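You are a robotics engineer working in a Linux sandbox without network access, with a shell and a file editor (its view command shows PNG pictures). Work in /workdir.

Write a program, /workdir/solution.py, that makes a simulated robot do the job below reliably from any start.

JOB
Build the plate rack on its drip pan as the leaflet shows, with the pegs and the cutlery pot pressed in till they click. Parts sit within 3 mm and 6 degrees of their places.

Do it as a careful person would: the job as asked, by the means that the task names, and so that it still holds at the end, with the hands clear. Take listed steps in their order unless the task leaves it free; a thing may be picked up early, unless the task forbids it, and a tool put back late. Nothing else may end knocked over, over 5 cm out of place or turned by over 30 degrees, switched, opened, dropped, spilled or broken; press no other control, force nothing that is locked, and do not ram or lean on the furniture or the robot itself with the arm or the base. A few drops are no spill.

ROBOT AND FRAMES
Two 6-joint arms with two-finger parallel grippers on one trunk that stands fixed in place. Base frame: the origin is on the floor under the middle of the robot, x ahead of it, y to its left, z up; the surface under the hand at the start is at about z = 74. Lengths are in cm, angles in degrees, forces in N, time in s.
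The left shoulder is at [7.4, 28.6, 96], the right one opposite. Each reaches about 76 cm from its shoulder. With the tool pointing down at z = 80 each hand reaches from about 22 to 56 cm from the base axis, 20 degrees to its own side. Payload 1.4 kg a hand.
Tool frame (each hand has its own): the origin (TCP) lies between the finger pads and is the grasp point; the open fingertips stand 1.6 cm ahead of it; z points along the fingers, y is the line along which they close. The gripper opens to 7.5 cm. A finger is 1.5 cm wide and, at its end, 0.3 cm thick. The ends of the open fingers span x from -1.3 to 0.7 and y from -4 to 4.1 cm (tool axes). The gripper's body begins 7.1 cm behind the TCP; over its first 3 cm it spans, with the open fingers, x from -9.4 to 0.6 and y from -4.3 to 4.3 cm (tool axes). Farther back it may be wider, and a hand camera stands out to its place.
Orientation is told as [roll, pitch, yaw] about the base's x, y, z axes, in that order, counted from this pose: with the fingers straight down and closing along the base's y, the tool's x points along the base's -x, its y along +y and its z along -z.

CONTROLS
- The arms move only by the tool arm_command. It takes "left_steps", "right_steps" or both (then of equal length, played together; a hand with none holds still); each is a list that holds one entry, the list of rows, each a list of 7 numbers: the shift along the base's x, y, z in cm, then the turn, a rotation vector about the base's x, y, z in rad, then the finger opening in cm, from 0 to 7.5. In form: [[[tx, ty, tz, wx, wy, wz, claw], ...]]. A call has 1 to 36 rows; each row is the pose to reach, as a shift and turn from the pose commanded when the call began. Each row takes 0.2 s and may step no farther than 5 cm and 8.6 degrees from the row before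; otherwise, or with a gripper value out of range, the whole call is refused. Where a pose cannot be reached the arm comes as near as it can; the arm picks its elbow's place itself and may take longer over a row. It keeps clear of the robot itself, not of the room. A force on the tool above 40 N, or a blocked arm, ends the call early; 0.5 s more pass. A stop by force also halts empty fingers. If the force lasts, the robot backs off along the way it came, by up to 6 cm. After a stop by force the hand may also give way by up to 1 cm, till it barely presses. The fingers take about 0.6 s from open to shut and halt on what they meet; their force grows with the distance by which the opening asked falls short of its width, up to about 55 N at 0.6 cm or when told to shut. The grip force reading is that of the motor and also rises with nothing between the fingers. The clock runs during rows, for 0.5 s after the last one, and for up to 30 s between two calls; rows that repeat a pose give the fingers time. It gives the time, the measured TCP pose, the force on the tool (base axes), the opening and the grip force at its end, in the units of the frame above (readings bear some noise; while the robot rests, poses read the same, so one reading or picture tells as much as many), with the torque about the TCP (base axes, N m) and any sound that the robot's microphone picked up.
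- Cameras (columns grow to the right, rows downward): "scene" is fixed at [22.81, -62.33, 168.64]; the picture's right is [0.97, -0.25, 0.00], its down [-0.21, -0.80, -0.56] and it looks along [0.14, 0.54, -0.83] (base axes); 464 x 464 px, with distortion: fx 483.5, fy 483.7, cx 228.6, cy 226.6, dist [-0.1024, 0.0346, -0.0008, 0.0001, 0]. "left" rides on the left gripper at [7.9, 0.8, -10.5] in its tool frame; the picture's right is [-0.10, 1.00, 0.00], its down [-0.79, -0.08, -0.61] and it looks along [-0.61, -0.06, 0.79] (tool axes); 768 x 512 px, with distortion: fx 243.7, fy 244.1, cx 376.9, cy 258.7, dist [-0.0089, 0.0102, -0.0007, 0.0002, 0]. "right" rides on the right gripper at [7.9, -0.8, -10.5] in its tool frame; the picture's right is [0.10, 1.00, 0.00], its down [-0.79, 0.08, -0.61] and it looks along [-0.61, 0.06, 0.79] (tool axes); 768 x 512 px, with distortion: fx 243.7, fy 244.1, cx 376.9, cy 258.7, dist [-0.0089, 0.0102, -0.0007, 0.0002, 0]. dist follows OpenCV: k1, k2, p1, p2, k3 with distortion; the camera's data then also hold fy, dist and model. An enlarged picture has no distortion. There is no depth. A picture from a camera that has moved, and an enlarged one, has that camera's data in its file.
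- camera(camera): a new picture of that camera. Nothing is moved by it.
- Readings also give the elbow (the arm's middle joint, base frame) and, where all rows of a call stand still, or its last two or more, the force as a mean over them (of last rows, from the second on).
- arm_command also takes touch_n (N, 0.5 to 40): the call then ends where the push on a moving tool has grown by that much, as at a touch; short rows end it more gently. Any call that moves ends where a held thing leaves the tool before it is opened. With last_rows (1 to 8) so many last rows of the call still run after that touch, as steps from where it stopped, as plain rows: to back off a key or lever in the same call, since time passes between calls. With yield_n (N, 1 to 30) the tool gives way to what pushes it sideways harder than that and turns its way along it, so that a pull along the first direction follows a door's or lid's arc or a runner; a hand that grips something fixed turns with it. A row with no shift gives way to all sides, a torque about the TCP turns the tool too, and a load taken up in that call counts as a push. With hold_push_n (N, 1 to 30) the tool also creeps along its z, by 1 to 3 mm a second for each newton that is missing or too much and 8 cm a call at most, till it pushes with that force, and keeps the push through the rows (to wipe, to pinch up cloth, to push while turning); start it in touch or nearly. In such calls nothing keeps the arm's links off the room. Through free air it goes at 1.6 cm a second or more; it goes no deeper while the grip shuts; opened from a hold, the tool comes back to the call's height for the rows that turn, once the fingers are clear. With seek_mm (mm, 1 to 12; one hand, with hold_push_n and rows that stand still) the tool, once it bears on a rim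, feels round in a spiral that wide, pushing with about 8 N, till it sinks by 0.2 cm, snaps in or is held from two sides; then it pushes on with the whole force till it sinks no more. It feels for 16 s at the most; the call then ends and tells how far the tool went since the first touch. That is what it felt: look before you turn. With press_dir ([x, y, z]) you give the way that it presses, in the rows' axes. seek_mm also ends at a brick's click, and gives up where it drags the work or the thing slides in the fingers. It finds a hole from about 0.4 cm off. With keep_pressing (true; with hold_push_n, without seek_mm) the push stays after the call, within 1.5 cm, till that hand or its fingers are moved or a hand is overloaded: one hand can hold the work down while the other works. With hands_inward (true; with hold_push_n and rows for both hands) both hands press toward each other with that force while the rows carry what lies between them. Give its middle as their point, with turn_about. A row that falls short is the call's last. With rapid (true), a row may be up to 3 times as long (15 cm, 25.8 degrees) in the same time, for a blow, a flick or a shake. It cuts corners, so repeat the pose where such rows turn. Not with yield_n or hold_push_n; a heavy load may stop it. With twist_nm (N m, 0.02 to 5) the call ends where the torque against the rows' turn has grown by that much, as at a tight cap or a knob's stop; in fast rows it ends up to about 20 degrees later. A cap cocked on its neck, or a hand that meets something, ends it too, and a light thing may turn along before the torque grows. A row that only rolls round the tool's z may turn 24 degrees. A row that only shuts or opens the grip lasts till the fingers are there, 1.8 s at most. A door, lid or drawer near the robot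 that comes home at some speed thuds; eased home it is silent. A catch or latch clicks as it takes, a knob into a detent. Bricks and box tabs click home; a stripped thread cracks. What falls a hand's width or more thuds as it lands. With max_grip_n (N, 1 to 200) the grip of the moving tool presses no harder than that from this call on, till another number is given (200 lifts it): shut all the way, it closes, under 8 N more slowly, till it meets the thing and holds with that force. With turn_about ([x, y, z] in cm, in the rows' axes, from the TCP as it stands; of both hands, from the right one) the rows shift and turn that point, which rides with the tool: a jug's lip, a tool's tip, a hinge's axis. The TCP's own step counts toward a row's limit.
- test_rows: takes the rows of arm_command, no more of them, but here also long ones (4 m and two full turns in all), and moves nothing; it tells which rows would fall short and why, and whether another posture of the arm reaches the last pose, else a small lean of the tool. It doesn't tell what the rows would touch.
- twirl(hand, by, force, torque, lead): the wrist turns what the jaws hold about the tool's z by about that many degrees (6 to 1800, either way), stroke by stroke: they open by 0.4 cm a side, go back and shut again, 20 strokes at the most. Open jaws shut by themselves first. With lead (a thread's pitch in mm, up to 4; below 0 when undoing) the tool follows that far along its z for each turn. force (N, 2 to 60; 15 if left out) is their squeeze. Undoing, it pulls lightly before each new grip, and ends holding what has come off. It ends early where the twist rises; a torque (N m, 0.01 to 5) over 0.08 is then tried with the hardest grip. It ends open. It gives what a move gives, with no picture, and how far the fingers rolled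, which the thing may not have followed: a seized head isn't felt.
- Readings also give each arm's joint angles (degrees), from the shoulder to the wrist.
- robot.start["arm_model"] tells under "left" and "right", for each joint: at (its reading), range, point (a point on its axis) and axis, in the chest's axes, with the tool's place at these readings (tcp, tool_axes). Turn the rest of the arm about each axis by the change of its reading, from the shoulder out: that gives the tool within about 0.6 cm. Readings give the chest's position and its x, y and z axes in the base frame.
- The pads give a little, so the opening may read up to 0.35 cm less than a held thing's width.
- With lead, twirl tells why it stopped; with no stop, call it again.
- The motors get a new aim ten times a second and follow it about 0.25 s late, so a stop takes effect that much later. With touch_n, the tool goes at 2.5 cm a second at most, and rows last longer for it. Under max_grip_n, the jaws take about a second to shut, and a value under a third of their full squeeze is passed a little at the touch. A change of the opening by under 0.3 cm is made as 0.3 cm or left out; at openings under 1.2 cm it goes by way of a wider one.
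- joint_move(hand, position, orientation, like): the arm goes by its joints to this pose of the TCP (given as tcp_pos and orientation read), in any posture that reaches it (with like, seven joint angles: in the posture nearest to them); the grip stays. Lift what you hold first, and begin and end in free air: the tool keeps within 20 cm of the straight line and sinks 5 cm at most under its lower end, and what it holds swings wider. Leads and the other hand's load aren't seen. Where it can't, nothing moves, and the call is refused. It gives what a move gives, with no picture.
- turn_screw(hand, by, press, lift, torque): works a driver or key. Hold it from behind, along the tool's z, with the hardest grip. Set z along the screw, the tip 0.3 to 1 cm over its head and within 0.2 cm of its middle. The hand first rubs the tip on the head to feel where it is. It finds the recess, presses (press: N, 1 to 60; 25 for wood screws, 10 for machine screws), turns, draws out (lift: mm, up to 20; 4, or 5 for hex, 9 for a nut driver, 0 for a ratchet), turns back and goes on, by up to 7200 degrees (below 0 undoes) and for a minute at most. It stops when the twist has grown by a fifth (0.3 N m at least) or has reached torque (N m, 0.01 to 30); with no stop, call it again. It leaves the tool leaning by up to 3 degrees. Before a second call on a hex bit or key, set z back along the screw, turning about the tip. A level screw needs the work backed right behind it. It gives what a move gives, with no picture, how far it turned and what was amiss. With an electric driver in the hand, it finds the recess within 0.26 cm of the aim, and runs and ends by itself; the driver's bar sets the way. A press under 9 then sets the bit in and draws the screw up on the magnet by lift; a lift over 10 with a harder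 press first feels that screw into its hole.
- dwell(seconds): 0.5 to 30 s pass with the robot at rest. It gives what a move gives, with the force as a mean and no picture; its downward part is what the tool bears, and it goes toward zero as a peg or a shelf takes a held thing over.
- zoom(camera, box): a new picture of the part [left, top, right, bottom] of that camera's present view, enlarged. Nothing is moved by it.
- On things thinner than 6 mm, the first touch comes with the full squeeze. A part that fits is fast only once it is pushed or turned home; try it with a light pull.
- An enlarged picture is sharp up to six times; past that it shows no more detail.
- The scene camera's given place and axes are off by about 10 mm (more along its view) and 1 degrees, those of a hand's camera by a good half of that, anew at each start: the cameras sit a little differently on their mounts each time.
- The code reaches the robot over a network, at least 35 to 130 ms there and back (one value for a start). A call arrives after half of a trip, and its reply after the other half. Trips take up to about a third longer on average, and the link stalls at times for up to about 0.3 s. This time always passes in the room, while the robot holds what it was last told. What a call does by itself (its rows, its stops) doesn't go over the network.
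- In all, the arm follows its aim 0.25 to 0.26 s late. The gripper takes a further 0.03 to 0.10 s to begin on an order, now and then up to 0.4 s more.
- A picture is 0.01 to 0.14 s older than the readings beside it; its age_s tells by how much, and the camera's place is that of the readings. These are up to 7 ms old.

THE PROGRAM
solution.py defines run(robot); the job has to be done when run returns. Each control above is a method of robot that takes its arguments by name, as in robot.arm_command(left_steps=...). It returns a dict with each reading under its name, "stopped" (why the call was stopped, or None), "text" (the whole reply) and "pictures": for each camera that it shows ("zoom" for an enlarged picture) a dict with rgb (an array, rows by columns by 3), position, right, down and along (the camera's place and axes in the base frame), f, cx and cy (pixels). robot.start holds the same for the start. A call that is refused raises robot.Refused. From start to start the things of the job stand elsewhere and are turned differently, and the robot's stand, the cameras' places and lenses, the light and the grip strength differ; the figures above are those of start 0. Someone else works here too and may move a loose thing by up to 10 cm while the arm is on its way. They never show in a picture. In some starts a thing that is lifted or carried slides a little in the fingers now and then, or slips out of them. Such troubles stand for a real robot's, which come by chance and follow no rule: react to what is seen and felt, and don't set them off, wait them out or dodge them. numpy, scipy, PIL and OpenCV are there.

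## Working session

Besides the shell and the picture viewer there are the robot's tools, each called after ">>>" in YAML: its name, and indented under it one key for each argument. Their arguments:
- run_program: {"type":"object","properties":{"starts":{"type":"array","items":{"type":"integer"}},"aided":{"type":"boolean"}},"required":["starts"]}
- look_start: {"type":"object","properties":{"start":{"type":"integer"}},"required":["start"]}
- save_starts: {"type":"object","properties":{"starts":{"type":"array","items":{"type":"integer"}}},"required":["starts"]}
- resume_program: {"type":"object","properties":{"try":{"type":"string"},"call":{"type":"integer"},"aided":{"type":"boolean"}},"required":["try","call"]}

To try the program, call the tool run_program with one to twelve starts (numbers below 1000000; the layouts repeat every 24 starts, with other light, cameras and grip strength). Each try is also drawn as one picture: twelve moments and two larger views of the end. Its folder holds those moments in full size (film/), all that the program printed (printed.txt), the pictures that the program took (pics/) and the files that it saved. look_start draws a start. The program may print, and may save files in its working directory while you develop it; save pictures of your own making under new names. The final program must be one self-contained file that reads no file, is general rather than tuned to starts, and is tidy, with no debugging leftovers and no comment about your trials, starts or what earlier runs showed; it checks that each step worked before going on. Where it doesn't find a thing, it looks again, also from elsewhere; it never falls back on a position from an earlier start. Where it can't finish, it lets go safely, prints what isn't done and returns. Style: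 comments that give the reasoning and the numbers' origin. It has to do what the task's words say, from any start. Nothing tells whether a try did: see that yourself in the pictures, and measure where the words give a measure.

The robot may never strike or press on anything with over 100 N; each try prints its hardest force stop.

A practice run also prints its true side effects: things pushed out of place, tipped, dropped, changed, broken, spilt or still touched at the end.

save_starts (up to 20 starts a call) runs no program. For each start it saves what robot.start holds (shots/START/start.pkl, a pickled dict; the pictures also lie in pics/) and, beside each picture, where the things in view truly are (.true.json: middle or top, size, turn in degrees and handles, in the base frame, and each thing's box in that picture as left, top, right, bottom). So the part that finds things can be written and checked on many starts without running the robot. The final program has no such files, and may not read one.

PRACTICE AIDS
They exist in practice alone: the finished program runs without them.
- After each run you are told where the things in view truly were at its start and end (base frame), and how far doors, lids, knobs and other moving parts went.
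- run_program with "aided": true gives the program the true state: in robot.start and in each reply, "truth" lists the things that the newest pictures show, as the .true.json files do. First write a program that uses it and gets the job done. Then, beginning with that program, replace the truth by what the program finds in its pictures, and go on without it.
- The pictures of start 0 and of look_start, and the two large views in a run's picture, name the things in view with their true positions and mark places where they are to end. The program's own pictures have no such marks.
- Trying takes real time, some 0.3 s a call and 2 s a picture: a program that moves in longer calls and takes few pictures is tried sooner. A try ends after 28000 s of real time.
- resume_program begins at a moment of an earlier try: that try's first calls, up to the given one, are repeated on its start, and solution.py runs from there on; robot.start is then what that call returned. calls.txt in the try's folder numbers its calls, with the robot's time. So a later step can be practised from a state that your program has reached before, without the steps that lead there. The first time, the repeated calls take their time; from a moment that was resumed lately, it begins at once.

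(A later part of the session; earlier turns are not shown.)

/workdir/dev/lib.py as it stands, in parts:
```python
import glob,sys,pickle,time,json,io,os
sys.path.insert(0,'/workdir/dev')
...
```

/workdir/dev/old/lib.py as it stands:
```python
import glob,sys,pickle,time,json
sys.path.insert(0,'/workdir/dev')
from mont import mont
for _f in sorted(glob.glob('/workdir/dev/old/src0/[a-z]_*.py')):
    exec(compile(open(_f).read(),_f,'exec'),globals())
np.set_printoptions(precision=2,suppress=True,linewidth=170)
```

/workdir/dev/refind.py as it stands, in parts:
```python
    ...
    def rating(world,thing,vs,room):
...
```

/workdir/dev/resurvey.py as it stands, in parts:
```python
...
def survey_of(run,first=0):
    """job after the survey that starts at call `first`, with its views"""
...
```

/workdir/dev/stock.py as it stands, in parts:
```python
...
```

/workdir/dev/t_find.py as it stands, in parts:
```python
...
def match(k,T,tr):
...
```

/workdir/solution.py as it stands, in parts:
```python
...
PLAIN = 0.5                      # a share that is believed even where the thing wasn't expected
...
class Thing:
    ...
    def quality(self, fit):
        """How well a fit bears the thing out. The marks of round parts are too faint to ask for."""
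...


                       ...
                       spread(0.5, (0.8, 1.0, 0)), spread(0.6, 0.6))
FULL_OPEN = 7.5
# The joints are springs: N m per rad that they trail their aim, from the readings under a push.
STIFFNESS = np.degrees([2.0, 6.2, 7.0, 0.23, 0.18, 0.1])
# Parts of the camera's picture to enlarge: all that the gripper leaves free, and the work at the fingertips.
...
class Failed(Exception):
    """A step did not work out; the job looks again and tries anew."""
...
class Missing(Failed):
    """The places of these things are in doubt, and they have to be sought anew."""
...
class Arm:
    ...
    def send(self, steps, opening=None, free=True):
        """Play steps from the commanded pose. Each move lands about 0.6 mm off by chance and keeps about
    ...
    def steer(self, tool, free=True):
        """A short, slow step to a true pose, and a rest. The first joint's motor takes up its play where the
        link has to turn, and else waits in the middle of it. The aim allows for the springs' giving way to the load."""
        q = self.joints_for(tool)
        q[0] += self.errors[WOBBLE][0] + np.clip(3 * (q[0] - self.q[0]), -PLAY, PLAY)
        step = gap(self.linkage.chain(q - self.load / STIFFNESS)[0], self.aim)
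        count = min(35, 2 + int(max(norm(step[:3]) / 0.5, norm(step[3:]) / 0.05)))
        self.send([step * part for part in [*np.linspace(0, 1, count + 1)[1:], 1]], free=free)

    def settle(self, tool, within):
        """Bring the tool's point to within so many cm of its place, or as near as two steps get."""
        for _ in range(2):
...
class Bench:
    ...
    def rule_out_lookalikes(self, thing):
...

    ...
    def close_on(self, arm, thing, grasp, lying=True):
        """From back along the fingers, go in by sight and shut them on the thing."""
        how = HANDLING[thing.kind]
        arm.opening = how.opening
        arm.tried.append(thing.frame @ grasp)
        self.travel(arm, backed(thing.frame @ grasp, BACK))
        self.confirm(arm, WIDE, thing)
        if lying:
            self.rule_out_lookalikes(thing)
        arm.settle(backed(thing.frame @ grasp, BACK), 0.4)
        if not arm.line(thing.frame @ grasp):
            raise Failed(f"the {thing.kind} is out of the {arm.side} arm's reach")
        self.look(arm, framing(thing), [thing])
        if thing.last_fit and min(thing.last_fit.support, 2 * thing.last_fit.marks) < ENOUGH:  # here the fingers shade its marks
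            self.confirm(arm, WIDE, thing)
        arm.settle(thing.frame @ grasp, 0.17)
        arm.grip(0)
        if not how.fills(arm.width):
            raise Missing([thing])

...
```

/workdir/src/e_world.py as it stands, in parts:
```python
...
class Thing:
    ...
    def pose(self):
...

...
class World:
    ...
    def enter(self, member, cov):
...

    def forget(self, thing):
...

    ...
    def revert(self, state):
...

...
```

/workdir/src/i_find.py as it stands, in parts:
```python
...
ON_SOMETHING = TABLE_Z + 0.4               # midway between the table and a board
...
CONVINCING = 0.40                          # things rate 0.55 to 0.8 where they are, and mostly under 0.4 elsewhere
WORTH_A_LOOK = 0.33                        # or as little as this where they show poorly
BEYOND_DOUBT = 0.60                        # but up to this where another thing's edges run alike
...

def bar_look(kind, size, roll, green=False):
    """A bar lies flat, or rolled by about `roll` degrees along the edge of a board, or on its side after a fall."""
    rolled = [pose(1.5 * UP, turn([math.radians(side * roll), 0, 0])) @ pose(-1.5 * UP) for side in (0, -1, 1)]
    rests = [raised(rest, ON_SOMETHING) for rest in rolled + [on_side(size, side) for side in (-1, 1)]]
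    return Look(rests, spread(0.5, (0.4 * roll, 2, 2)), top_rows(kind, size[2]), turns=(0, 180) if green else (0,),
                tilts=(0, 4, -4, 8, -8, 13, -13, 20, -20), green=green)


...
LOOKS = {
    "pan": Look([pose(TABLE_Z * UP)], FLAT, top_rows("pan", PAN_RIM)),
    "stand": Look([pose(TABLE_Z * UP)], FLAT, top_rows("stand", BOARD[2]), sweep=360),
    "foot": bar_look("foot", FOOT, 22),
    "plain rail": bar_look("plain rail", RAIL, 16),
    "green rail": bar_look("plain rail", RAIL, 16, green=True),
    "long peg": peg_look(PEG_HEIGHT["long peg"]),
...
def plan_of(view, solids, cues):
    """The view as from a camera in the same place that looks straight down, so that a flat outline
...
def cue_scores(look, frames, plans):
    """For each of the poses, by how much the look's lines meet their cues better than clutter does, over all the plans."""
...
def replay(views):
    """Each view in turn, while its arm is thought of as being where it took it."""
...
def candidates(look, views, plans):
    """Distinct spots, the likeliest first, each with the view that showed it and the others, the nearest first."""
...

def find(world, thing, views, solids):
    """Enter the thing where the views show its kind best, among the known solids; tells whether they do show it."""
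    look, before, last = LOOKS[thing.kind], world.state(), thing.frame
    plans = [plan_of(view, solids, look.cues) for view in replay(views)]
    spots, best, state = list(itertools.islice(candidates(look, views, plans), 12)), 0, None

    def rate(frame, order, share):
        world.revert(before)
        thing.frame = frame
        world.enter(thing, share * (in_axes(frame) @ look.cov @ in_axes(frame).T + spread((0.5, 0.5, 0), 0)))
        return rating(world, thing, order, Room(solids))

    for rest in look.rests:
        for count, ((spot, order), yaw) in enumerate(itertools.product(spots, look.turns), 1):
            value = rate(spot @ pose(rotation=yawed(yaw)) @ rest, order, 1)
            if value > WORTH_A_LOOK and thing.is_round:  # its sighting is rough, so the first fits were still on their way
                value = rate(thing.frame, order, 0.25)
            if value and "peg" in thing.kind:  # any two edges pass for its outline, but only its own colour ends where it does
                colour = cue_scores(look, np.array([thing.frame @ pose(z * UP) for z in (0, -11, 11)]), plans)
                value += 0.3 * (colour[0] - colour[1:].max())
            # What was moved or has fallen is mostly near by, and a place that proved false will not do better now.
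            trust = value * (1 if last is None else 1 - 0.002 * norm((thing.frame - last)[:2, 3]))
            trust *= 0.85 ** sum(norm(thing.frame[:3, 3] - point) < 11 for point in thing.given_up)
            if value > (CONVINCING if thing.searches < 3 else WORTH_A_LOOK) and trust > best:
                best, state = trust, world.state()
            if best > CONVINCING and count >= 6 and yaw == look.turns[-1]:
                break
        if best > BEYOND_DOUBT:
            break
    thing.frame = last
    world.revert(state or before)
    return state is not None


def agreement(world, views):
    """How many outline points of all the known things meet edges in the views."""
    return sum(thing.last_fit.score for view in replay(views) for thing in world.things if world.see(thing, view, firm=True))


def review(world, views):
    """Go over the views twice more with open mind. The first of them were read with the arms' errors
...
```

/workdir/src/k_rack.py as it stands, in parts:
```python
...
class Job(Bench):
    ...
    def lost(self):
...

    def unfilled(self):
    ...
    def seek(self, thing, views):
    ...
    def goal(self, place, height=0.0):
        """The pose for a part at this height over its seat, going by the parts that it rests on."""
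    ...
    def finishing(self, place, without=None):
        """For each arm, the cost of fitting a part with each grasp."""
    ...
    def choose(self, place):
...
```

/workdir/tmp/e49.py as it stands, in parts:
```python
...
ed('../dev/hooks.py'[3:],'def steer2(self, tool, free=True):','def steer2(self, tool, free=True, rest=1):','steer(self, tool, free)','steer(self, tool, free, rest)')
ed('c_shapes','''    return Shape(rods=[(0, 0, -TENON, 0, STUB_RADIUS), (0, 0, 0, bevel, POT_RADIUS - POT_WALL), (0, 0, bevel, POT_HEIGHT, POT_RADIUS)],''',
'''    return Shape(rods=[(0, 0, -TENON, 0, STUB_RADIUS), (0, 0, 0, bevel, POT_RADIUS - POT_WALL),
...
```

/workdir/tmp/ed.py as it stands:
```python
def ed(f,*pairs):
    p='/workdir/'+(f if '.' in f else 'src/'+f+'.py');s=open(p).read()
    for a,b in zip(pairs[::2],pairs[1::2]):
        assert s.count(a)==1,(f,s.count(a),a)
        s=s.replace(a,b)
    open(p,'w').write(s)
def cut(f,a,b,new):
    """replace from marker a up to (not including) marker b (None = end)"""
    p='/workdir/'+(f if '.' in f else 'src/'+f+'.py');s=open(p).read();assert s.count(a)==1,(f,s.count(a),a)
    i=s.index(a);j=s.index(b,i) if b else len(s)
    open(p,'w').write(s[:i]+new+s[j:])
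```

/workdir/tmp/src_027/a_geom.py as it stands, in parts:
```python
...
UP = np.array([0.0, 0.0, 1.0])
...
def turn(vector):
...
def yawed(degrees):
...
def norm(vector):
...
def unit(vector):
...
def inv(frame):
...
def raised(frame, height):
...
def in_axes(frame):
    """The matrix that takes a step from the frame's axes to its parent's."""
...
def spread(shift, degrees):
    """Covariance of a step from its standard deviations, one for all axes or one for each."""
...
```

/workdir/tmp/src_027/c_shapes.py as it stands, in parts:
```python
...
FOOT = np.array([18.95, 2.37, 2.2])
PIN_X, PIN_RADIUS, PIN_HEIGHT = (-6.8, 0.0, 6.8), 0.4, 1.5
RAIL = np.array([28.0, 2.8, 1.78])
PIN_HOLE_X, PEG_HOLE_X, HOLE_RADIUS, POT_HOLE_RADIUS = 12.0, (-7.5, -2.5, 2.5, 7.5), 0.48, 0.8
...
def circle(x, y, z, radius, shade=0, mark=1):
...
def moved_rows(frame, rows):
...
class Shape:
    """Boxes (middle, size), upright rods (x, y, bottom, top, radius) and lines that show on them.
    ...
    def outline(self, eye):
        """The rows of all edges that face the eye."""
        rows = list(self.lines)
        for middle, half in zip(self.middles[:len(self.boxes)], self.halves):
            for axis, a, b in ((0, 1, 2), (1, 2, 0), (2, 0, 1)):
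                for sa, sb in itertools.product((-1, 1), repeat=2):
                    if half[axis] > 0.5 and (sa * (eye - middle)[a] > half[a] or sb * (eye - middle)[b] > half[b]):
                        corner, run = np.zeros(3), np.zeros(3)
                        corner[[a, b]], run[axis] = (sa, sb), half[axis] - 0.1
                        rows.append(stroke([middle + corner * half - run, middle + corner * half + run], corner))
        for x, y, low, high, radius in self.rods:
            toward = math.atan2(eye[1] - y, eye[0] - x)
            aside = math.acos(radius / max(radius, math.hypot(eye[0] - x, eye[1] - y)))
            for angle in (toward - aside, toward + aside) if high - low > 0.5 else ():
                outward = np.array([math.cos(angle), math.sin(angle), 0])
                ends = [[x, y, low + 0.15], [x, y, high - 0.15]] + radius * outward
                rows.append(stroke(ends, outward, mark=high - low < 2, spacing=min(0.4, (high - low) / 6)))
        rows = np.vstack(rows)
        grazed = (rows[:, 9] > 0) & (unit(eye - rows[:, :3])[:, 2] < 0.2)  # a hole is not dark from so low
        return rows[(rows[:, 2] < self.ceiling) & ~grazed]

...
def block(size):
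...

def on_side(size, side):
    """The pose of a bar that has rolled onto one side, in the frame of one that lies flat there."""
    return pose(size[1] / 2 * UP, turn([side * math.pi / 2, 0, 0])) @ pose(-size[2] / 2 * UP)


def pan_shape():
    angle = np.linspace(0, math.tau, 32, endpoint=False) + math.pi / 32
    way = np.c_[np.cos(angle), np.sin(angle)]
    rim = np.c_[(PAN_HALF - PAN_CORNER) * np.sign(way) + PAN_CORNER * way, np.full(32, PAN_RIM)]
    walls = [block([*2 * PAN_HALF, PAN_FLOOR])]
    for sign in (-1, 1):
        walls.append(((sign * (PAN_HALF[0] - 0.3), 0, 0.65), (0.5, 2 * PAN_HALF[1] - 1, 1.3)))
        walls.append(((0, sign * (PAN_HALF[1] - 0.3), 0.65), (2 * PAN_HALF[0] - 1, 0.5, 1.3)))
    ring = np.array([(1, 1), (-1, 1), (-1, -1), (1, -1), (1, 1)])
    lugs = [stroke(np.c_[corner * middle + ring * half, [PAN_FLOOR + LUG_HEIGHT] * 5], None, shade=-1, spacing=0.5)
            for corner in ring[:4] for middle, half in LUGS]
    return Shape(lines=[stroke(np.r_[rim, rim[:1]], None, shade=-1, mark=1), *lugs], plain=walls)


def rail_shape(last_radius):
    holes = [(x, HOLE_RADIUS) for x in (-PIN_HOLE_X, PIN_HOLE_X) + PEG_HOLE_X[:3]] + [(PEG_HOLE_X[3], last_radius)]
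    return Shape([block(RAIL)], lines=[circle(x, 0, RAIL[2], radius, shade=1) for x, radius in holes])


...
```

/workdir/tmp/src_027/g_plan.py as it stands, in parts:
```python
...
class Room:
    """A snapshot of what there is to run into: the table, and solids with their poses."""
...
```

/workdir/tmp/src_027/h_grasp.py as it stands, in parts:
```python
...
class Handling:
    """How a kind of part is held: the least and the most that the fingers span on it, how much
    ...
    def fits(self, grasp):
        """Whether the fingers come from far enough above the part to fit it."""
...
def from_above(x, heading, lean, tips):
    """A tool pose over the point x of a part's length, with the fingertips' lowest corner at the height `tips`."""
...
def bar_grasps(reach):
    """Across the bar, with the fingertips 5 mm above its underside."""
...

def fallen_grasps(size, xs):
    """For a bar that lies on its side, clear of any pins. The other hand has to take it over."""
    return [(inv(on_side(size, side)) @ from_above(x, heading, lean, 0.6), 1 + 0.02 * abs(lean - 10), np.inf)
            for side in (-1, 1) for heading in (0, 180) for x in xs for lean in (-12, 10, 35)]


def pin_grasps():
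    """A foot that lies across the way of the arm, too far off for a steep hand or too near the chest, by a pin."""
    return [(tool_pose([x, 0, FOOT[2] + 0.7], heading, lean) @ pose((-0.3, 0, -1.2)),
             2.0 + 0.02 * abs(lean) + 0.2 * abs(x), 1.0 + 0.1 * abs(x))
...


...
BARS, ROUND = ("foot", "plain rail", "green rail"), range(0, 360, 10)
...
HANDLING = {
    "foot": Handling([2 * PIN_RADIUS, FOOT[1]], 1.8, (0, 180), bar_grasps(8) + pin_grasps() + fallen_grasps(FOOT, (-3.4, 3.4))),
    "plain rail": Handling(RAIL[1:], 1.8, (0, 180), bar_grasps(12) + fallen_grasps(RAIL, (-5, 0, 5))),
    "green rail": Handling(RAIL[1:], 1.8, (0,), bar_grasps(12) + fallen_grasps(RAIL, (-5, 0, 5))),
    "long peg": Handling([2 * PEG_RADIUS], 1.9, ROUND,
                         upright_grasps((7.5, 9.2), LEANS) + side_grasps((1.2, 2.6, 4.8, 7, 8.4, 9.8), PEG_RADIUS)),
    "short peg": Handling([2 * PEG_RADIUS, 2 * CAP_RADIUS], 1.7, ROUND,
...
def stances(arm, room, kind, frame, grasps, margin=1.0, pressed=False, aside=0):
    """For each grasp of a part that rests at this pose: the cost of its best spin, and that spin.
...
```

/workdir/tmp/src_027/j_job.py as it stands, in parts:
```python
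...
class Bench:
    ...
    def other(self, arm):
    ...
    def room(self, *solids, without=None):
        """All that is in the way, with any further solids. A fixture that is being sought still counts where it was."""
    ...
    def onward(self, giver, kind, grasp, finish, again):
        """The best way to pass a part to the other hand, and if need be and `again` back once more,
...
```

```bash
cd /workdir/tmp; cat > e61.py <<'EOF'
from ed import *
cut('i_find','def find(world, thing, views, solids):','def agreement(world, views):','''def find(world, thing, views, solids):
    """Enter the thing where the views show its kind best, among the known solids; tells whether they do show it."""
    look, before, last = LOOKS[thing.kind], world.state(), thing.frame
    plans = [plan_of(view, solids, look.cues) for view in replay(views)]
    spots, best, state = list(itertools.islice(candidates(look, views, plans), 12)), 0, None

    def ratings(frame, order):
        """A round part's sighting is rough and its first fits may still be on their way, so it gets a second round."""
        for share in (1, 0.25):
            world.revert(before)
            thing.frame = frame
            world.enter(thing, share * (in_axes(frame) @ look.cov @ in_axes(frame).T + spread((0.5, 0.5, 0), 0)))
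            value, frame = rating(world, thing, order, Room(solids)), thing.frame
            if value and "peg" in thing.kind:  # any two edges pass for its outline, but only its own colour ends where it does
                colour = cue_scores(look, np.array([frame @ pose(z * UP) for z in (0, -11, 11)]), plans)
                value += 0.3 * (colour[0] - colour[1:].max())
            if thing.kind in BARS and frame[2, 2] < -0.7:  # a top with its holes unseen would pass for an underside
                value *= 0.85
            yield value
            if value < WORTH_A_LOOK or not thing.is_round:
                break

    for rest in look.rests:
        for count, ((spot, order), yaw) in enumerate(itertools.product(spots, look.turns), 1):
            for value in ratings(spot @ pose(rotation=yawed(yaw)) @ rest, order):
                # What was moved or has fallen is mostly near by, and a place that proved false will not do better now.
                trust = value * (1 if last is None else 1 - 0.002 * norm((thing.frame - last)[:2, 3]))
                trust *= 0.85 ** sum(norm(thing.frame[:3, 3] - point) < 11 for point in thing.given_up)
                if value > (CONVINCING if thing.searches < 3 else WORTH_A_LOOK) and trust > best:
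                    best, state = trust, world.state()
            if best > CONVINCING and count >= 6 and yaw == look.turns[-1]:
                break
        if best > BEYOND_DOUBT:
            break
    thing.frame = last
    world.revert(state or before)
    return state is not None


''')
ed('i_find','''def bar_look(kind, size, roll, green=False):
    """A bar lies flat, or rolled by about `roll` degrees along the edge of a board, or on its side after a fall."""
    rolled = [pose(1.5 * UP, turn([math.radians(side * roll), 0, 0])) @ pose(-1.5 * UP) for side in (0, -1, 1)]
    rests = [raised(rest, ON_SOMETHING) for rest in rolled + [on_side(size, side) for side in (-1, 1)]]
''','''def bar_look(kind, size, roll, falls, green=False):
    """A bar lies flat, or rolled by about `roll` degrees along the edge of a board, or as it has fallen."""
    rolled = [pose(1.5 * UP, turn([math.radians(side * roll), 0, 0])) @ pose(-1.5 * UP) for side in (0, -1, 1)]
    rests = [raised(rest, ON_SOMETHING) for rest in rolled + falls]
''','bar_look("foot", FOOT, 22)','bar_look("foot", FOOT, 22, FOOT_FALLS)',
'''    "plain rail": bar_look("plain rail", RAIL, 16),''','''    "plain rail": bar_look("plain rail", RAIL, 16, RAIL_FALLS),''',
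'bar_look("plain rail", RAIL, 16, green=True)','bar_look("plain rail", RAIL, 16, RAIL_FALLS, green=True)')
cut('c_shapes','def on_side(size, side):','def pan_shape():','''def toppled(size, quarters):
    """The pose of a bar that has rolled over by quarter turns, in the frame of one that lies flat there."""
    return pose(size[2 - quarters % 2] / 2 * UP, turn([quarters * math.pi / 2, 0, 0])) @ pose(-size[2] / 2 * UP)


# After a fall a bar may lie on either side, and a rail, having no pins, on its top as well.
FOOT_FALLS = [toppled(FOOT, quarters) for quarters in (-1, 1)]
RAIL_FALLS = [toppled(RAIL, quarters) for quarters in (-1, 1, 2)]


''')
ed('c_shapes','''    holes = [(x, HOLE_RADIUS) for x in (-PIN_HOLE_X, PIN_HOLE_X) + PEG_HOLE_X[:3]] + [(PEG_HOLE_X[3], last_radius)]
    return Shape([block(RAIL)], lines=[circle(x, 0, RAIL[2], radius, shade=1) for x, radius in holes])
''','''    """Of the six holes only the two for the pins go through to the underside."""
    holes = [(x, HOLE_RADIUS) for x in (-PIN_HOLE_X, PIN_HOLE_X) + PEG_HOLE_X[:3]] + [(PEG_HOLE_X[3], last_radius)]
    top = [circle(x, 0, RAIL[2], radius, shade=1) for x, radius in holes]
    return Shape([block(RAIL)], lines=top + [moved_rows(toppled(RAIL, 2), rows) for rows in top[:2]])
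''','''        grazed = (rows[:, 9] > 0) & (unit(eye - rows[:, :3])[:, 2] < 0.2)  # a hole is not dark from so low
''','''        steepness = (unit(eye - rows[:, :3]) * np.cross(rows[:, 6:9], rows[:, 3:6])).sum(1)
        grazed = (rows[:, 9] > 0) & (steepness < 0.2)  # a hole is not dark from so flat a view
''')
cut('h_grasp','def fallen_grasps(size, xs):','def pin_grasps():','''def fallen_grasps(falls, xs):
    """For a bar that has rolled over, clear of any pins. The other hand has to take it over."""
    return [(inv(fall) @ from_above(x, heading, lean, 0.6), 1 + 0.02 * abs(lean - 10), np.inf)
            for fall in falls for heading in (0, 180) for x in xs for lean in (-12, 10, 35)]


''')
ed('h_grasp','''    "foot": Handling([2 * PIN_RADIUS, FOOT[1]], 1.8, (0, 180), bar_grasps(8) + pin_grasps() + fallen_grasps(FOOT, (-3.4, 3.4))),
    "plain rail": Handling(RAIL[1:], 1.8, (0, 180), bar_grasps(12) + fallen_grasps(RAIL, (-5, 0, 5))),
    "green rail": Handling(RAIL[1:], 1.8, (0,), bar_grasps(12) + fallen_grasps(RAIL, (-5, 0, 5))),
''','''    "foot": Handling([2 * PIN_RADIUS, FOOT[1]], 1.8, (0, 180),
                     bar_grasps(8) + pin_grasps() + fallen_grasps(FOOT_FALLS, (-3.4, 3.4))),
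    "plain rail": Handling(RAIL[1:], 1.8, (0, 180), bar_grasps(12) + fallen_grasps(RAIL_FALLS, (-5, 0, 5))),
    "green rail": Handling(RAIL[1:], 1.8, (0,), bar_grasps(12) + fallen_grasps(RAIL_FALLS, (-5, 0, 5))),
''')
EOF
python e61.py; grep -n "on_side" ../src/*.py ../dev/*.py; cd ../dev; export OMP_NUM_THREADS=1 OPENBLAS_NUM_THREADS=1; for n in 144 189 237 349; do echo == $n; MIN=.42 python refind.py 027_start113 $n "plain rail" | cut -c1-200; done
```

```text
== 144
    cand 0.68 [47.01 28.28 76.98] 144 -> [46.91 28.19 76.93] 145 z [-0.13 -0.19 -0.97] 152l+77/69:0.40 148l+81/83:0.39 154l+74/64:0.14 146l+71/79:0.12 158l+80/62:0.13 162l+80/57:0.04 166r+59/48:0.08 1
    cand 0.67 [46.9  28.2  76.98] 144 -> [46.89 28.19 76.94] 145 z [-0.13 -0.18 -0.97] 158l+80/65:0.14 152l+78/66:0.14 148l+81/80:0.20 154l+74/64:0.08 146l+71/79:0.11 162l+79/57:0.04 166r+59/49:0.08 1
plain rail True [46.91 28.19 76.93] cpu 13
== 189
    cand 0.67 [42.09 36.67 74.66] 159 -> [41.45 36.47 75.7 ] 159 z [0.23 0.58 0.78] 207l+68/75:1.40 205l+73/83:0.12 199l+69/67:0.14 201l+73/77:0.06 203l+74/80:0.05 209l+69/76:0.09 197l+74/69:0.10 191l
    cand 0.66 [41.6  36.72 74.66] 159 -> [41.47 36.51 75.61] 159 z [0.23 0.59 0.78] 197l+71/63:0.46 205l+71/77:0.56 207l+78/81:0.39 199l+69/68:0.17 201l+73/76:0.15 203l+73/80:0.08 209l+68/74:0.11 191l
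    cand 0.53 [37.96 38.51 74.06] 159 -> [36.88 38.26 75.69] 158 z [0.22 0.59 0.78] 205l+64/61:1.42 201l+64/58:0.20 203l+57/56:0.06 199l+64/57:0.36 209l+48/43:0.16 197l+63/49:0.16 213r-59/6:0.31 207l+
    cand 0.48 [37.97 38.51 74.06] 159 -> [37.03 38.28 75.53] 159 z [0.23 0.59 0.78] 209l+45/37:0.82 205l+63/58:0.56 201l+64/55:0.48 203l+57/52:0.09 199l+62/51:0.22 197l+62/47:0.23 213r-59/6:0.48 207l+
    cand 0.62 [44.28 35.46 74.66] 159 -> [41.71 36.35 75.7 ] 159 z [0.23 0.59 0.78] 193l+82/82:1.35 205l+62/46:1.97 199l+68/66:0.63 207l+79/83:0.32 201l+73/77:0.16 203l+73/80:0.06 209l+69/75:0.04 197l
plain rail True [41.45 36.47 75.7 ] cpu 12
== 237
    cand 0.62 [47.32 28.06 76.38] 150 -> [47.2  28.22 76.57] 149 z [-0. -0. -1.] 251l+84/56:0.39 245l+80/61:0.11 247l+76/58:0.13 249l+75/47:0.04 255l+78/60:0.03 239l+80/63:0.05 241l+84/78:0.17 262r+86
    cand 0.62 [47.26 28.13 76.38] 150 -> [47.2  28.22 76.55] 149 z [-0.01 -0.01 -1.  ] 245l+82/60:0.37 251l+83/55:0.16 247l+77/57:0.12 249l+77/47:0.04 255l+79/58:0.03 239l+80/60:0.06 241l+83/78:0.15 2
plain rail True [47.2  28.22 76.57] cpu 11
== 349
    cand 0.65 [46.73 27.02 76.38] 153 -> [46.49 27.18 76.62] 152 z [ 0.  0. -1.] 361l+72/68:0.36 359l+72/58:0.24 353l+75/73:0.24 357l+69/66:0.08 351l+70/65:0.04 365l+73/56:0.21 369l+68/73:0.14 373r+80
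    cand 0.62 [46.82 27.35 76.38] 150 -> [46.53 27.2  76.59] 152 z [ 0.02  0.03 -1.  ] 359l+81/71:0.24 353l+58/81:0.14 357l+47/74:0.11 361l+67/67:0.34 351l+50/66:0.01 365l+63/49:0.05 369l+52/68:0.05 3
    cand 0.63 [45.53 24.65 76.38] 150 -> [46.43 27.02 76.64] 152 z [ 0.  0. -1.] 353l+75/75:2.43 359l+73/58:0.39 357l+70/68:0.09 351l+70/66:0.05 361l+68/76:0.07 365l+73/56:0.27 369l+68/74:0.17 373r+81
    cand 0.64 [45.56 24.45 76.38] 150 -> [46.44 27.   76.62] 152 z [ 0.  0. -1.] 373r+80/78:1.64 359l+73/55:1.66 353l+75/69:0.09 357l+70/66:0.15 351l+70/64:0.06 361l+67/75:0.09 365l+73/55:0.20 375r+77
plain rail True [46.49 27.18 76.62] cpu 16
```

```bash
cd /workdir/dev; export OMP_NUM_THREADS=1 OPENBLAS_NUM_THREADS=1; cat stock.py | sed -n 1,40p; cat > ../tmp/t_plan.py <<'EOF'
import sys;sys.path.insert(0,'/workdir/dev')
from stock import *
def br(x): return f'{x[:3,3].round(1)} z{x[:3,2].round(2)}'
for run,n,kind in [('027_start113',349,'plain rail'),('027_start113',144,'plain rail'),('027_start115',497,'long peg'),('027_start121',712,'long peg')]:
    job,views,truth=survey_of(run,n)
    for t in job.lost():
        if t.kind==kind: t.searches=0;job.seek(t,views);found=t
    for t in job.world.things:
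        if t.kind==kind and t is not found and t not in job.pan.riders: job.world.forget(t);job.kit.remove(t)
    for a in job.arms:a.tried=[]
    place=next(p for p in job.unfilled() if p.kind==kind);t0=time.time()
    try: arm,thing,grasp=job.choose(place)
    except Failed as e: print(run,'FAIL',e);continue
    print(run,n,place.name,arm.side,br(thing.frame),'grasp',br(grasp),'cpu %.0f'%(time.time()-t0))
    for k in range(3):
        how=HANDLING[kind]
        (cost,),_=stances(arm,job.room(),kind,job.goal(place),grasp[None],0.5,place.pressed)
        if np.isfinite(cost) and how.fits(grasp): print('   fit by',arm.side,cost);break
        c,meet,theirs=job.onward(arm,kind,grasp,job.finishing(place),True);print('   pass',c,br(meet),'->',br(theirs));arm,grasp=job.other(arm),theirs
EOF
python ../tmp/t_plan.py
```

```text
from resurvey import *
import lib
def errs(job,truth):
    tr=truth_things(truth);out=[]
    for t in job.kit:
        if t not in job.world.things: out.append(t.kind[:2]+':LOST');continue
        c=[T for k,T,_ in tr if k==t.kind]
        if not c: out.append(t.kind[:2]+':ok');continue
        T=min(c,key=lambda T:norm(T[:3,3]-t.frame[:3,3]));d=t.frame[:3,3]-T[:3,3]
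        out.append(f'{t.kind[:2]}:{norm(d[:2]):.1f}/{d[2]:.1f}/{wrap(yaw_of(t.frame[:,0])-yaw_of(T[:,0]),360 if t.kind in("stand","green rail") else 180):.0f}')
    return ' '.join(out)
if __name__=='__main__':
  for run in sys.argv[1:]:
    job,views,_=survey_of(run,0);truth={}
    for n in sorted(glob.glob(rundir(run)+'/look/*.pkl'))[:20]:
        for t in pickle.load(open(n,'rb'))['truth'] or []: truth[t['name'],round(t['centre'][0]),round(t['centre'][1])]=t
    truth=list(truth.values());job.survey=lambda:views;old=lib.agreement;t0=time.time()
    def ag(w,v):
        e=errs(job,truth);a=old(w,v);print(run,'%6.0f'%a,e,'cpu %.0f'%(time.time()-t0),flush=True);return a
    lib.agreement=ag;job.take_stock();lib.agreement=old
027_start113 349 middle rail left [46.5 27.2 76.6] z[ 0.  0. -1.] grasp [ 5.   0.  -0.5] z[-0.17 -0.    0.98] cpu 3
   pass 6.29014973491212 [ 38.   4. 102.] z[ 0.57 -0.82 -0.  ] -> [0.  0.  2.2] z[-0.5   0.   -0.87]
   fit by right 0.5160042488322207
027_start113 144 back rail left [46.9 28.2 76.9] z[-0.13 -0.19 -0.97] grasp [-5.   0.  -0.5] z[-0.17  0.    0.98] cpu 2
   pass 6.33566911999659 [ 38.   4. 102.] z[ 0.57 -0.82 -0.  ] -> [0.  0.  2.1] z[ 0.64 -0.   -0.77]
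   fit by right 0.609154965297463
027_start115 497 long peg in hole 4 of the middle rail right [ 45.8 -23.1  75.9] z[-0.  0.  1.] grasp [0.  0.  7.5] z[ 0.09  0.24 -0.97] cpu 1
   fit by right 0.5736776613745637
027_start121 712 long peg in hole 4 of the middle rail right [46.2 -3.  76.4] z[-0.29  0.56  0.78] grasp [-1.3  0.2  4.8] z[ 0.95 -0.17 -0.26] cpu 6
   pass 4.986995141219358 [ 38.  -4. 102.] z[ 0.37  0.53 -0.77] -> [0.  0.  9.2] z[-0.17 -0.2  -0.97]
   fit by left 0.334496569751076
```

```bash
cd /workdir; python - <<'EOF'
import re,glob,numpy as np
n=0
for f in sorted(glob.glob('runs/02[4-7]*/log.txt')):
    ctx=''
    L=open(f).read().split('\n')
    for i,l in enumerate(L):
        if l.startswith('['): ctx=l[:70]
        m=re.match(r'  \[(\d+)\] steer \[.*F \[(.*)\]',l)
        if m:
            n+=1;F=np.array(m[2].split(),float)
            if np.linalg.norm(F)>14: print(f[5:17],ctx,'|',l[:100],'|',L[i+1][:60])
print(n)
EOF
```

```text
024_start79/ [1012] t1709 pick left long peg [-1.3 -0.6  2.6]z[ 0.87 -0.   -0.5 ] |   [1017] steer [ 0.01 -0.01  0.85] -> [0.34 0.09 0.7 ] F [-5.1 -0.4 13.6] play -0.03 |   [1018] steer [0.34 0.09 0.7 ] -> [0.41 0.22 0.58] F [-5.9 
024_start79/ [1012] t1709 pick left long peg [-1.3 -0.6  2.6]z[ 0.87 -0.   -0.5 ] |   [1018] steer [0.34 0.09 0.7 ] -> [0.41 0.22 0.58] F [-5.9 -0.5 18.9] play 0.12 | [1019] t1737 recover the long peg did not show where expecte
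024_start83/ [41] t51 pick left foot [0.  0.  2.2]z[ 0.17  0.   -0.98] |   [48] steer [-0.59 -1.28  1.38] -> [-0.76  0.1   0.6 ] F [-3.4 -5.1 33.8] play 0.00 |   [49] STOP/SOUND stopped in row 4 (left hand): the force on
027_start113 [225] t358 pick left plain rail [-5.   0.9  1.5]z[-0.17 -0.98 -0.  ] |   [231] steer [-0.16  0.5   1.93] -> [-0.55  0.27  1.18] F [ 0.2  6.9 36.5] play 0.14 |   [232] STOP/SOUND stopped in row 2 (left hand): the force o
027_start113 [388] t651 pick left plain rail [5.  0.9 0.9]z[-0.17 -0.98 -0.  ] |   [394] steer [-0.23 -0.14  0.45] -> [-0.24 -0.05  0.32] F [-4.3 -5.7 25. ] play -0.14 |   [395] steer [-0.24 -0.05  0.32] -> [-0.24 -0.06  0.28] F [
027_start113 [388] t651 pick left plain rail [5.  0.9 0.9]z[-0.17 -0.98 -0.  ] |   [395] steer [-0.24 -0.05  0.32] -> [-0.24 -0.06  0.28] F [-4.  -5.  26.4] play -0.14 |   [398] look l RK+61/74:0.13 fo+64/79:0.08 pa+77/77:0.01 pl*
027_start113 [404] t675 set_down plain rail |   [408] steer [ 0.22 -0.09  0.55] -> [ 0.2  -0.    0.41] F [-5.4 -3.5 21.4] play -0.14 |   [409] look l RK+62/69:0.19 fo+79/73:0.07 pa+83/84:0.01 pl*
027_start113 [404] t675 set_down plain rail |   [410] steer [ 0.33 -0.04  0.53] -> [0.33 0.   0.4 ] F [-7.  -2.4 26.2] play -0.14 |   [411] steer [0.33 0.   0.4 ] -> [0.3  0.05 0.17] F [-9.3 -
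027_start113 [404] t675 set_down plain rail |   [411] steer [0.33 0.   0.4 ] -> [0.3  0.05 0.17] F [-9.3 -2.6 28.3] play -0.14 |   [412] steer* [0.3  0.05 0.17] -> [0.31 0.06 0.17] F [-7.5 
027_start113 [415] t692 set_down plain rail |   [421] steer [-0.53  0.3  -0.15] -> [-0.53  0.27 -0.22] F [-6.  -0.5 13.3] play -0.14 |   [422] steer [-0.53  0.27 -0.22] -> [-0.47  0.23 -0.21] F [
027_start113 [415] t692 set_down plain rail |   [422] steer [-0.53  0.27 -0.22] -> [-0.47  0.23 -0.21] F [-9.9  0.7 15.5] play 0.14 |   [423] steer* [-0.47  0.23 -0.21] -> [ 0.49 -0.16  0.05] F 
027_start115 [628] t934 pick left long peg [-1.3  0.6  1.2]z[0.97 0.   0.26] |   [634] steer [-0.36  0.2   0.72] -> [-0.39  0.3   0.56] F [-3.1 -0.9 30.2] play 0.14 |   [635] steer [-0.39  0.3   0.56] -> [-0.54  0.26  0.21] F [
027_start115 [628] t934 pick left long peg [-1.3  0.6  1.2]z[0.97 0.   0.26] |   [635] steer [-0.39  0.3   0.56] -> [-0.54  0.26  0.21] F [-5.  -1.5 32.4] play 0.14 |   [636] STOP/SOUND stopped in row 1 (left hand): the force o
027_start115 [746] t1132 pick left long peg [-1.3  0.   9.8]z[ 0.87 -0.   -0.5 ] |   [751] steer [-0.21  0.13  0.34] -> [-0.21  0.13  0.22] F [-11.2  -1.   23.4] play 0.14 |   [752] steer [-0.21  0.13  0.22] -> [-0.21  0.13  0.17] F [
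027_start115 [746] t1132 pick left long peg [-1.3  0.   9.8]z[ 0.87 -0.   -0.5 ] |   [752] steer [-0.21  0.13  0.22] -> [-0.21  0.13  0.17] F [-10.   -1.8  29.4] play -0.04 |   [753] STOP/SOUND stopped in row 1 (left hand): the force o
2993
```

```bash
cd /workdir; python - <<'EOF'
import re,glob,numpy as np
n=0
for f in sorted(glob.glob('runs/02[3-7]*/log.txt')):
    L=open(f).read().split('\n')
    for i,l in enumerate(L):
        m=re.match(r'\[(\d+)\] t\d+ pick \w+ (\w\w)',l)
        if m and m[2] in ('fo','pl','gr'):
            looks=[x for x in L[i+1:i+4] if ' look ' in x][:1]
            end=next((x for x in L[i+1:i+16] if 'recover' in x or 'pick ->' in x),'')
            n+=1
            for x in looks:
                for k,s,mk,st in re.findall(r'(\w\w)\+(\d+)/(\d+):([\d.]+)',x):
                    if k==m[2] and min(int(s),int(mk))<52: print(f[5:17],l[:40],k,s,mk,st,'|',end[:80])
print(n)
EOF
```

```text
023_start25/ [41] t49 pick left foot [0.  0.  2.2]z[  fo 62 50 0.07 |    pick -> None inhand [-0.11 -0.02 -0.05 -0.07  0.62  0.21] w 2.33 
023_start27/ [41] t48 pick left foot [0.  0.  2.2]z[  fo 52 51 0.07 |    pick -> None inhand [ 0.03 -0.   -0.19  0.26  0.81  0.1 ] w 2.33 
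023_start28/ [41] t49 pick left foot [0.  0.  2.2]z[  fo 65 50 0.17 |    pick -> None inhand [ 0.07 -0.01 -0.03  0.18  0.13 -0.07] w 2.32 
023_start28/ [62] t100 pick left foot [0.  0.  2.2]z[ fo 43 46 1.31 | [64] t103 recover the foot lies otherwise than it seemed
023_start29/ [41] t50 pick left foot [2.  0.  2.2]z[  fo 51 51 0.06 |    pick -> None inhand [-0.07 -0.   -0.17  0.71 -0.01  0.21] w 2.34 
023_start29/ [62] t104 pick left foot [8.  0.  2.2]z[ fo 63 43 0.08 |    pick -> None inhand [ 0.06  0.01 -0.09  0.25 -0.51  0.58] w 2.32 
023_start35/ [147] t230 pick left foot [0.  0.  2.2]z fo 54 38 0.48 | [154] t250 recover the foot did not show where expected
023_start35/ [195] t304 pick left foot [-4.   0.   2. fo 65 51 0.55 |    pick -> None inhand [-0.07  0.03  0.1  -0.11  0.25 -0.61] w 2.32 
023_start48/ [63] t107 pick left foot [0.  0.  2.2]z[ fo 59 41 0.04 | [69] t120 recover the foot did not show where expected
023_start50/ [109] t165 pick left foot [-4.   0.   2. fo 57 37 0.28 | [116] t180 recover the foot did not show where expected
024_start73/ [88] t144 pick left foot [0.  0.  2.2]z[ fo 49 53 0.01 |    pick -> None inhand [-0.12 -0.01 -0.05  0.03  0.69  0.01] w 2.33 
024_start75/ [277] t390 pick left green rail [-5.  -0 gr 73 44 0.36 |    pick -> None inhand [ 0.06 -0.    0.03 -0.66  0.41 -0.17] w 1.75 
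024_start77/ [60] t97 pick left foot [8.  0.  2.2]z[- fo 72 50 0.03 |    pick -> None inhand [ 0.06  0.02 -0.05  0.08 -0.14  0.55] w 2.32 
024_start79/ [413] t554 pick left plain rail [0.  0.  pl 56 42 0.05 |    pick -> None inhand [-0.06 -0.   -0.05 -0.25  0.15 -0.13] w 2.74 
024_start83/ [41] t51 pick left foot [0.  0.  2.2]z[  fo 43 34 1.55 | [49] t93 recover the left arm stopped: stopped in row 4 (left hand): the force o
024_start83/ [199] t305 pick left foot [-0.1  0.2  4. fo 41 42 0.02 | [201] t309 recover the foot lies otherwise than it seemed
024_start83/ [202] t311 pick left foot [2.  0.  2.2]z fo 49 56 0.06 |    pick -> None inhand [-0.08 -0.03  0.05 -1.39  0.16 -0.21] w 2.32 
024_start83/ [299] t451 pick left foot [0.  0.  2.1]z fo 53 50 0.13 |    pick -> None inhand [-0.01 -0.03 -0.12  0.14 -0.1   0.2 ] w 2.32 
025_start13/ [64] t109 pick left foot [0.  0.  2.2]z[ fo 59 51 0.03 |    pick -> None inhand [-0.12  0.03  0.    0.98  0.21 -0.19] w 2.3 
025_start23/ [62] t105 pick left foot [0.  0.  2.2]z[ fo 66 48 0.10 |    pick -> None inhand [-0.05 -0.02 -0.21  0.52  0.14  0.12] w 2.33 
026_start101 [60] t103 pick left foot [8.  0.  2.2]z[ fo 69 48 0.04 |    pick -> None inhand [-0.01 -0.    0.01  0.77  0.07 -0.17] w 2.33 
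027_start112 [62] t105 pick left foot [-2.   0.   2.2 fo 50 51 0.05 |    pick -> None inhand [ 0.11 -0.02  0.12  0.26 -0.07  0.32] w 2.34 
027_start113 [41] t51 pick left foot [0.  0.  2.2]z[  fo 50 35 0.85 | [45] t88 recover the left arm stopped: stopped in row 6 (left hand): the force o
027_start113 [385] t630 pick left plain rail [5.  0.9 pl 46 46 0.11 | [387] t648 recover the plain rail lies otherwise than it seemed
027_start113 [388] t651 pick left plain rail [5.  0.9 pl 51 51 0.40 |    pick -> None inhand [ -0.65  -1.21  -0.18   1.16   2.64 -10.1 ] w 2.76 
027_start113 [428] t707 pick left plain rail [-5.   0 pl 41 41 0.56 | [436] t720 recover the plain rail did not show where expected
027_start113 [473] t773 pick left plain rail [-5.   0 pl 33 33 0.22 | [479] t797 recover the plain rail did not show where expected
027_start117 [41] t53 pick left foot [0.  0.  2.2]z[- fo 60 48 0.03 |    pick -> None inhand [ 0.08  0.   -0.12 -0.21 -0.34  0.18] w 2.34 
027_start121 [41] t50 pick left foot [0.  0.  2.2]z[  fo 60 48 0.03 |    pick -> None inhand [-0.03 -0.01 -0.04  0.31  0.67 -0.23] w 2.33 
027_start121 [223] t335 pick left plain rail [3.  0.  pl 70 51 0.06 |    pick -> None inhand [-0.02 -0.01  0.05  0.2  -0.23 -0.06] w 2.76 
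375
```

```bash
cd /workdir/tmp; cat > e62.py <<'EOF'
from ed import *
ed('f_arm','''        self.send([step * part for part in [*np.linspace(0, 1, count + 1)[1:], 1]], free=free)
''','''        self.send([step * part for part in [*np.linspace(0, 1, count + 1)[1:], 1]], free=free)
        if free and norm(self.force) > BLOCKED:
            raise Failed(f"the {self.side} hand has met something")
''','''FULL_OPEN = 7.5
''','''FULL_OPEN = 7.5
BLOCKED = 20               # N; the task gives 2 to 15 for the friction that shows as a force in free air
''')
ed('j_job','''        if lying:
            self.rule_out_lookalikes(thing)
''','''        if lying:
            self.rule_out_lookalikes(thing)
            # A bar that was moved along its length still meets most of its old outline, but not its marks.
            if thing.kind in BARS and norm(thing.last_fit.step[:3]) > 0.4 and thing.quality(thing.last_fit) < PLAIN:
                raise Missing([thing])
''')
EOF
python e62.py; cd ..; awk 'length>130' src/*.py; python dev/build.py dev minutes=115; python -m pyflakes solution.py 2>/dev/null | head; cat dev/build.py
```

```text
dev 2545 lines {'minutes': 115}
import sys,glob
src=''.join(open(f).read() for f in sorted(glob.glob('/workdir/src/[a-z]_*.py')))
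mode=sys.argv[1];opt=dict(a.split('=',1) for a in sys.argv[2:]);opt={k:int(v) if v.isdigit() else v for k,v in opt.items()}
if 'resume' in opt: opt['resume']=glob.glob('/workdir/'+opt['resume'])[0]
if mode!='final':
    src+=open('/workdir/dev/hooks.py').read()+f'OPT={opt!r}\n'
open('/workdir/solution.py','w').write(src);compile(src,'s','exec');print(mode,len(src.splitlines()),'lines',opt)
```

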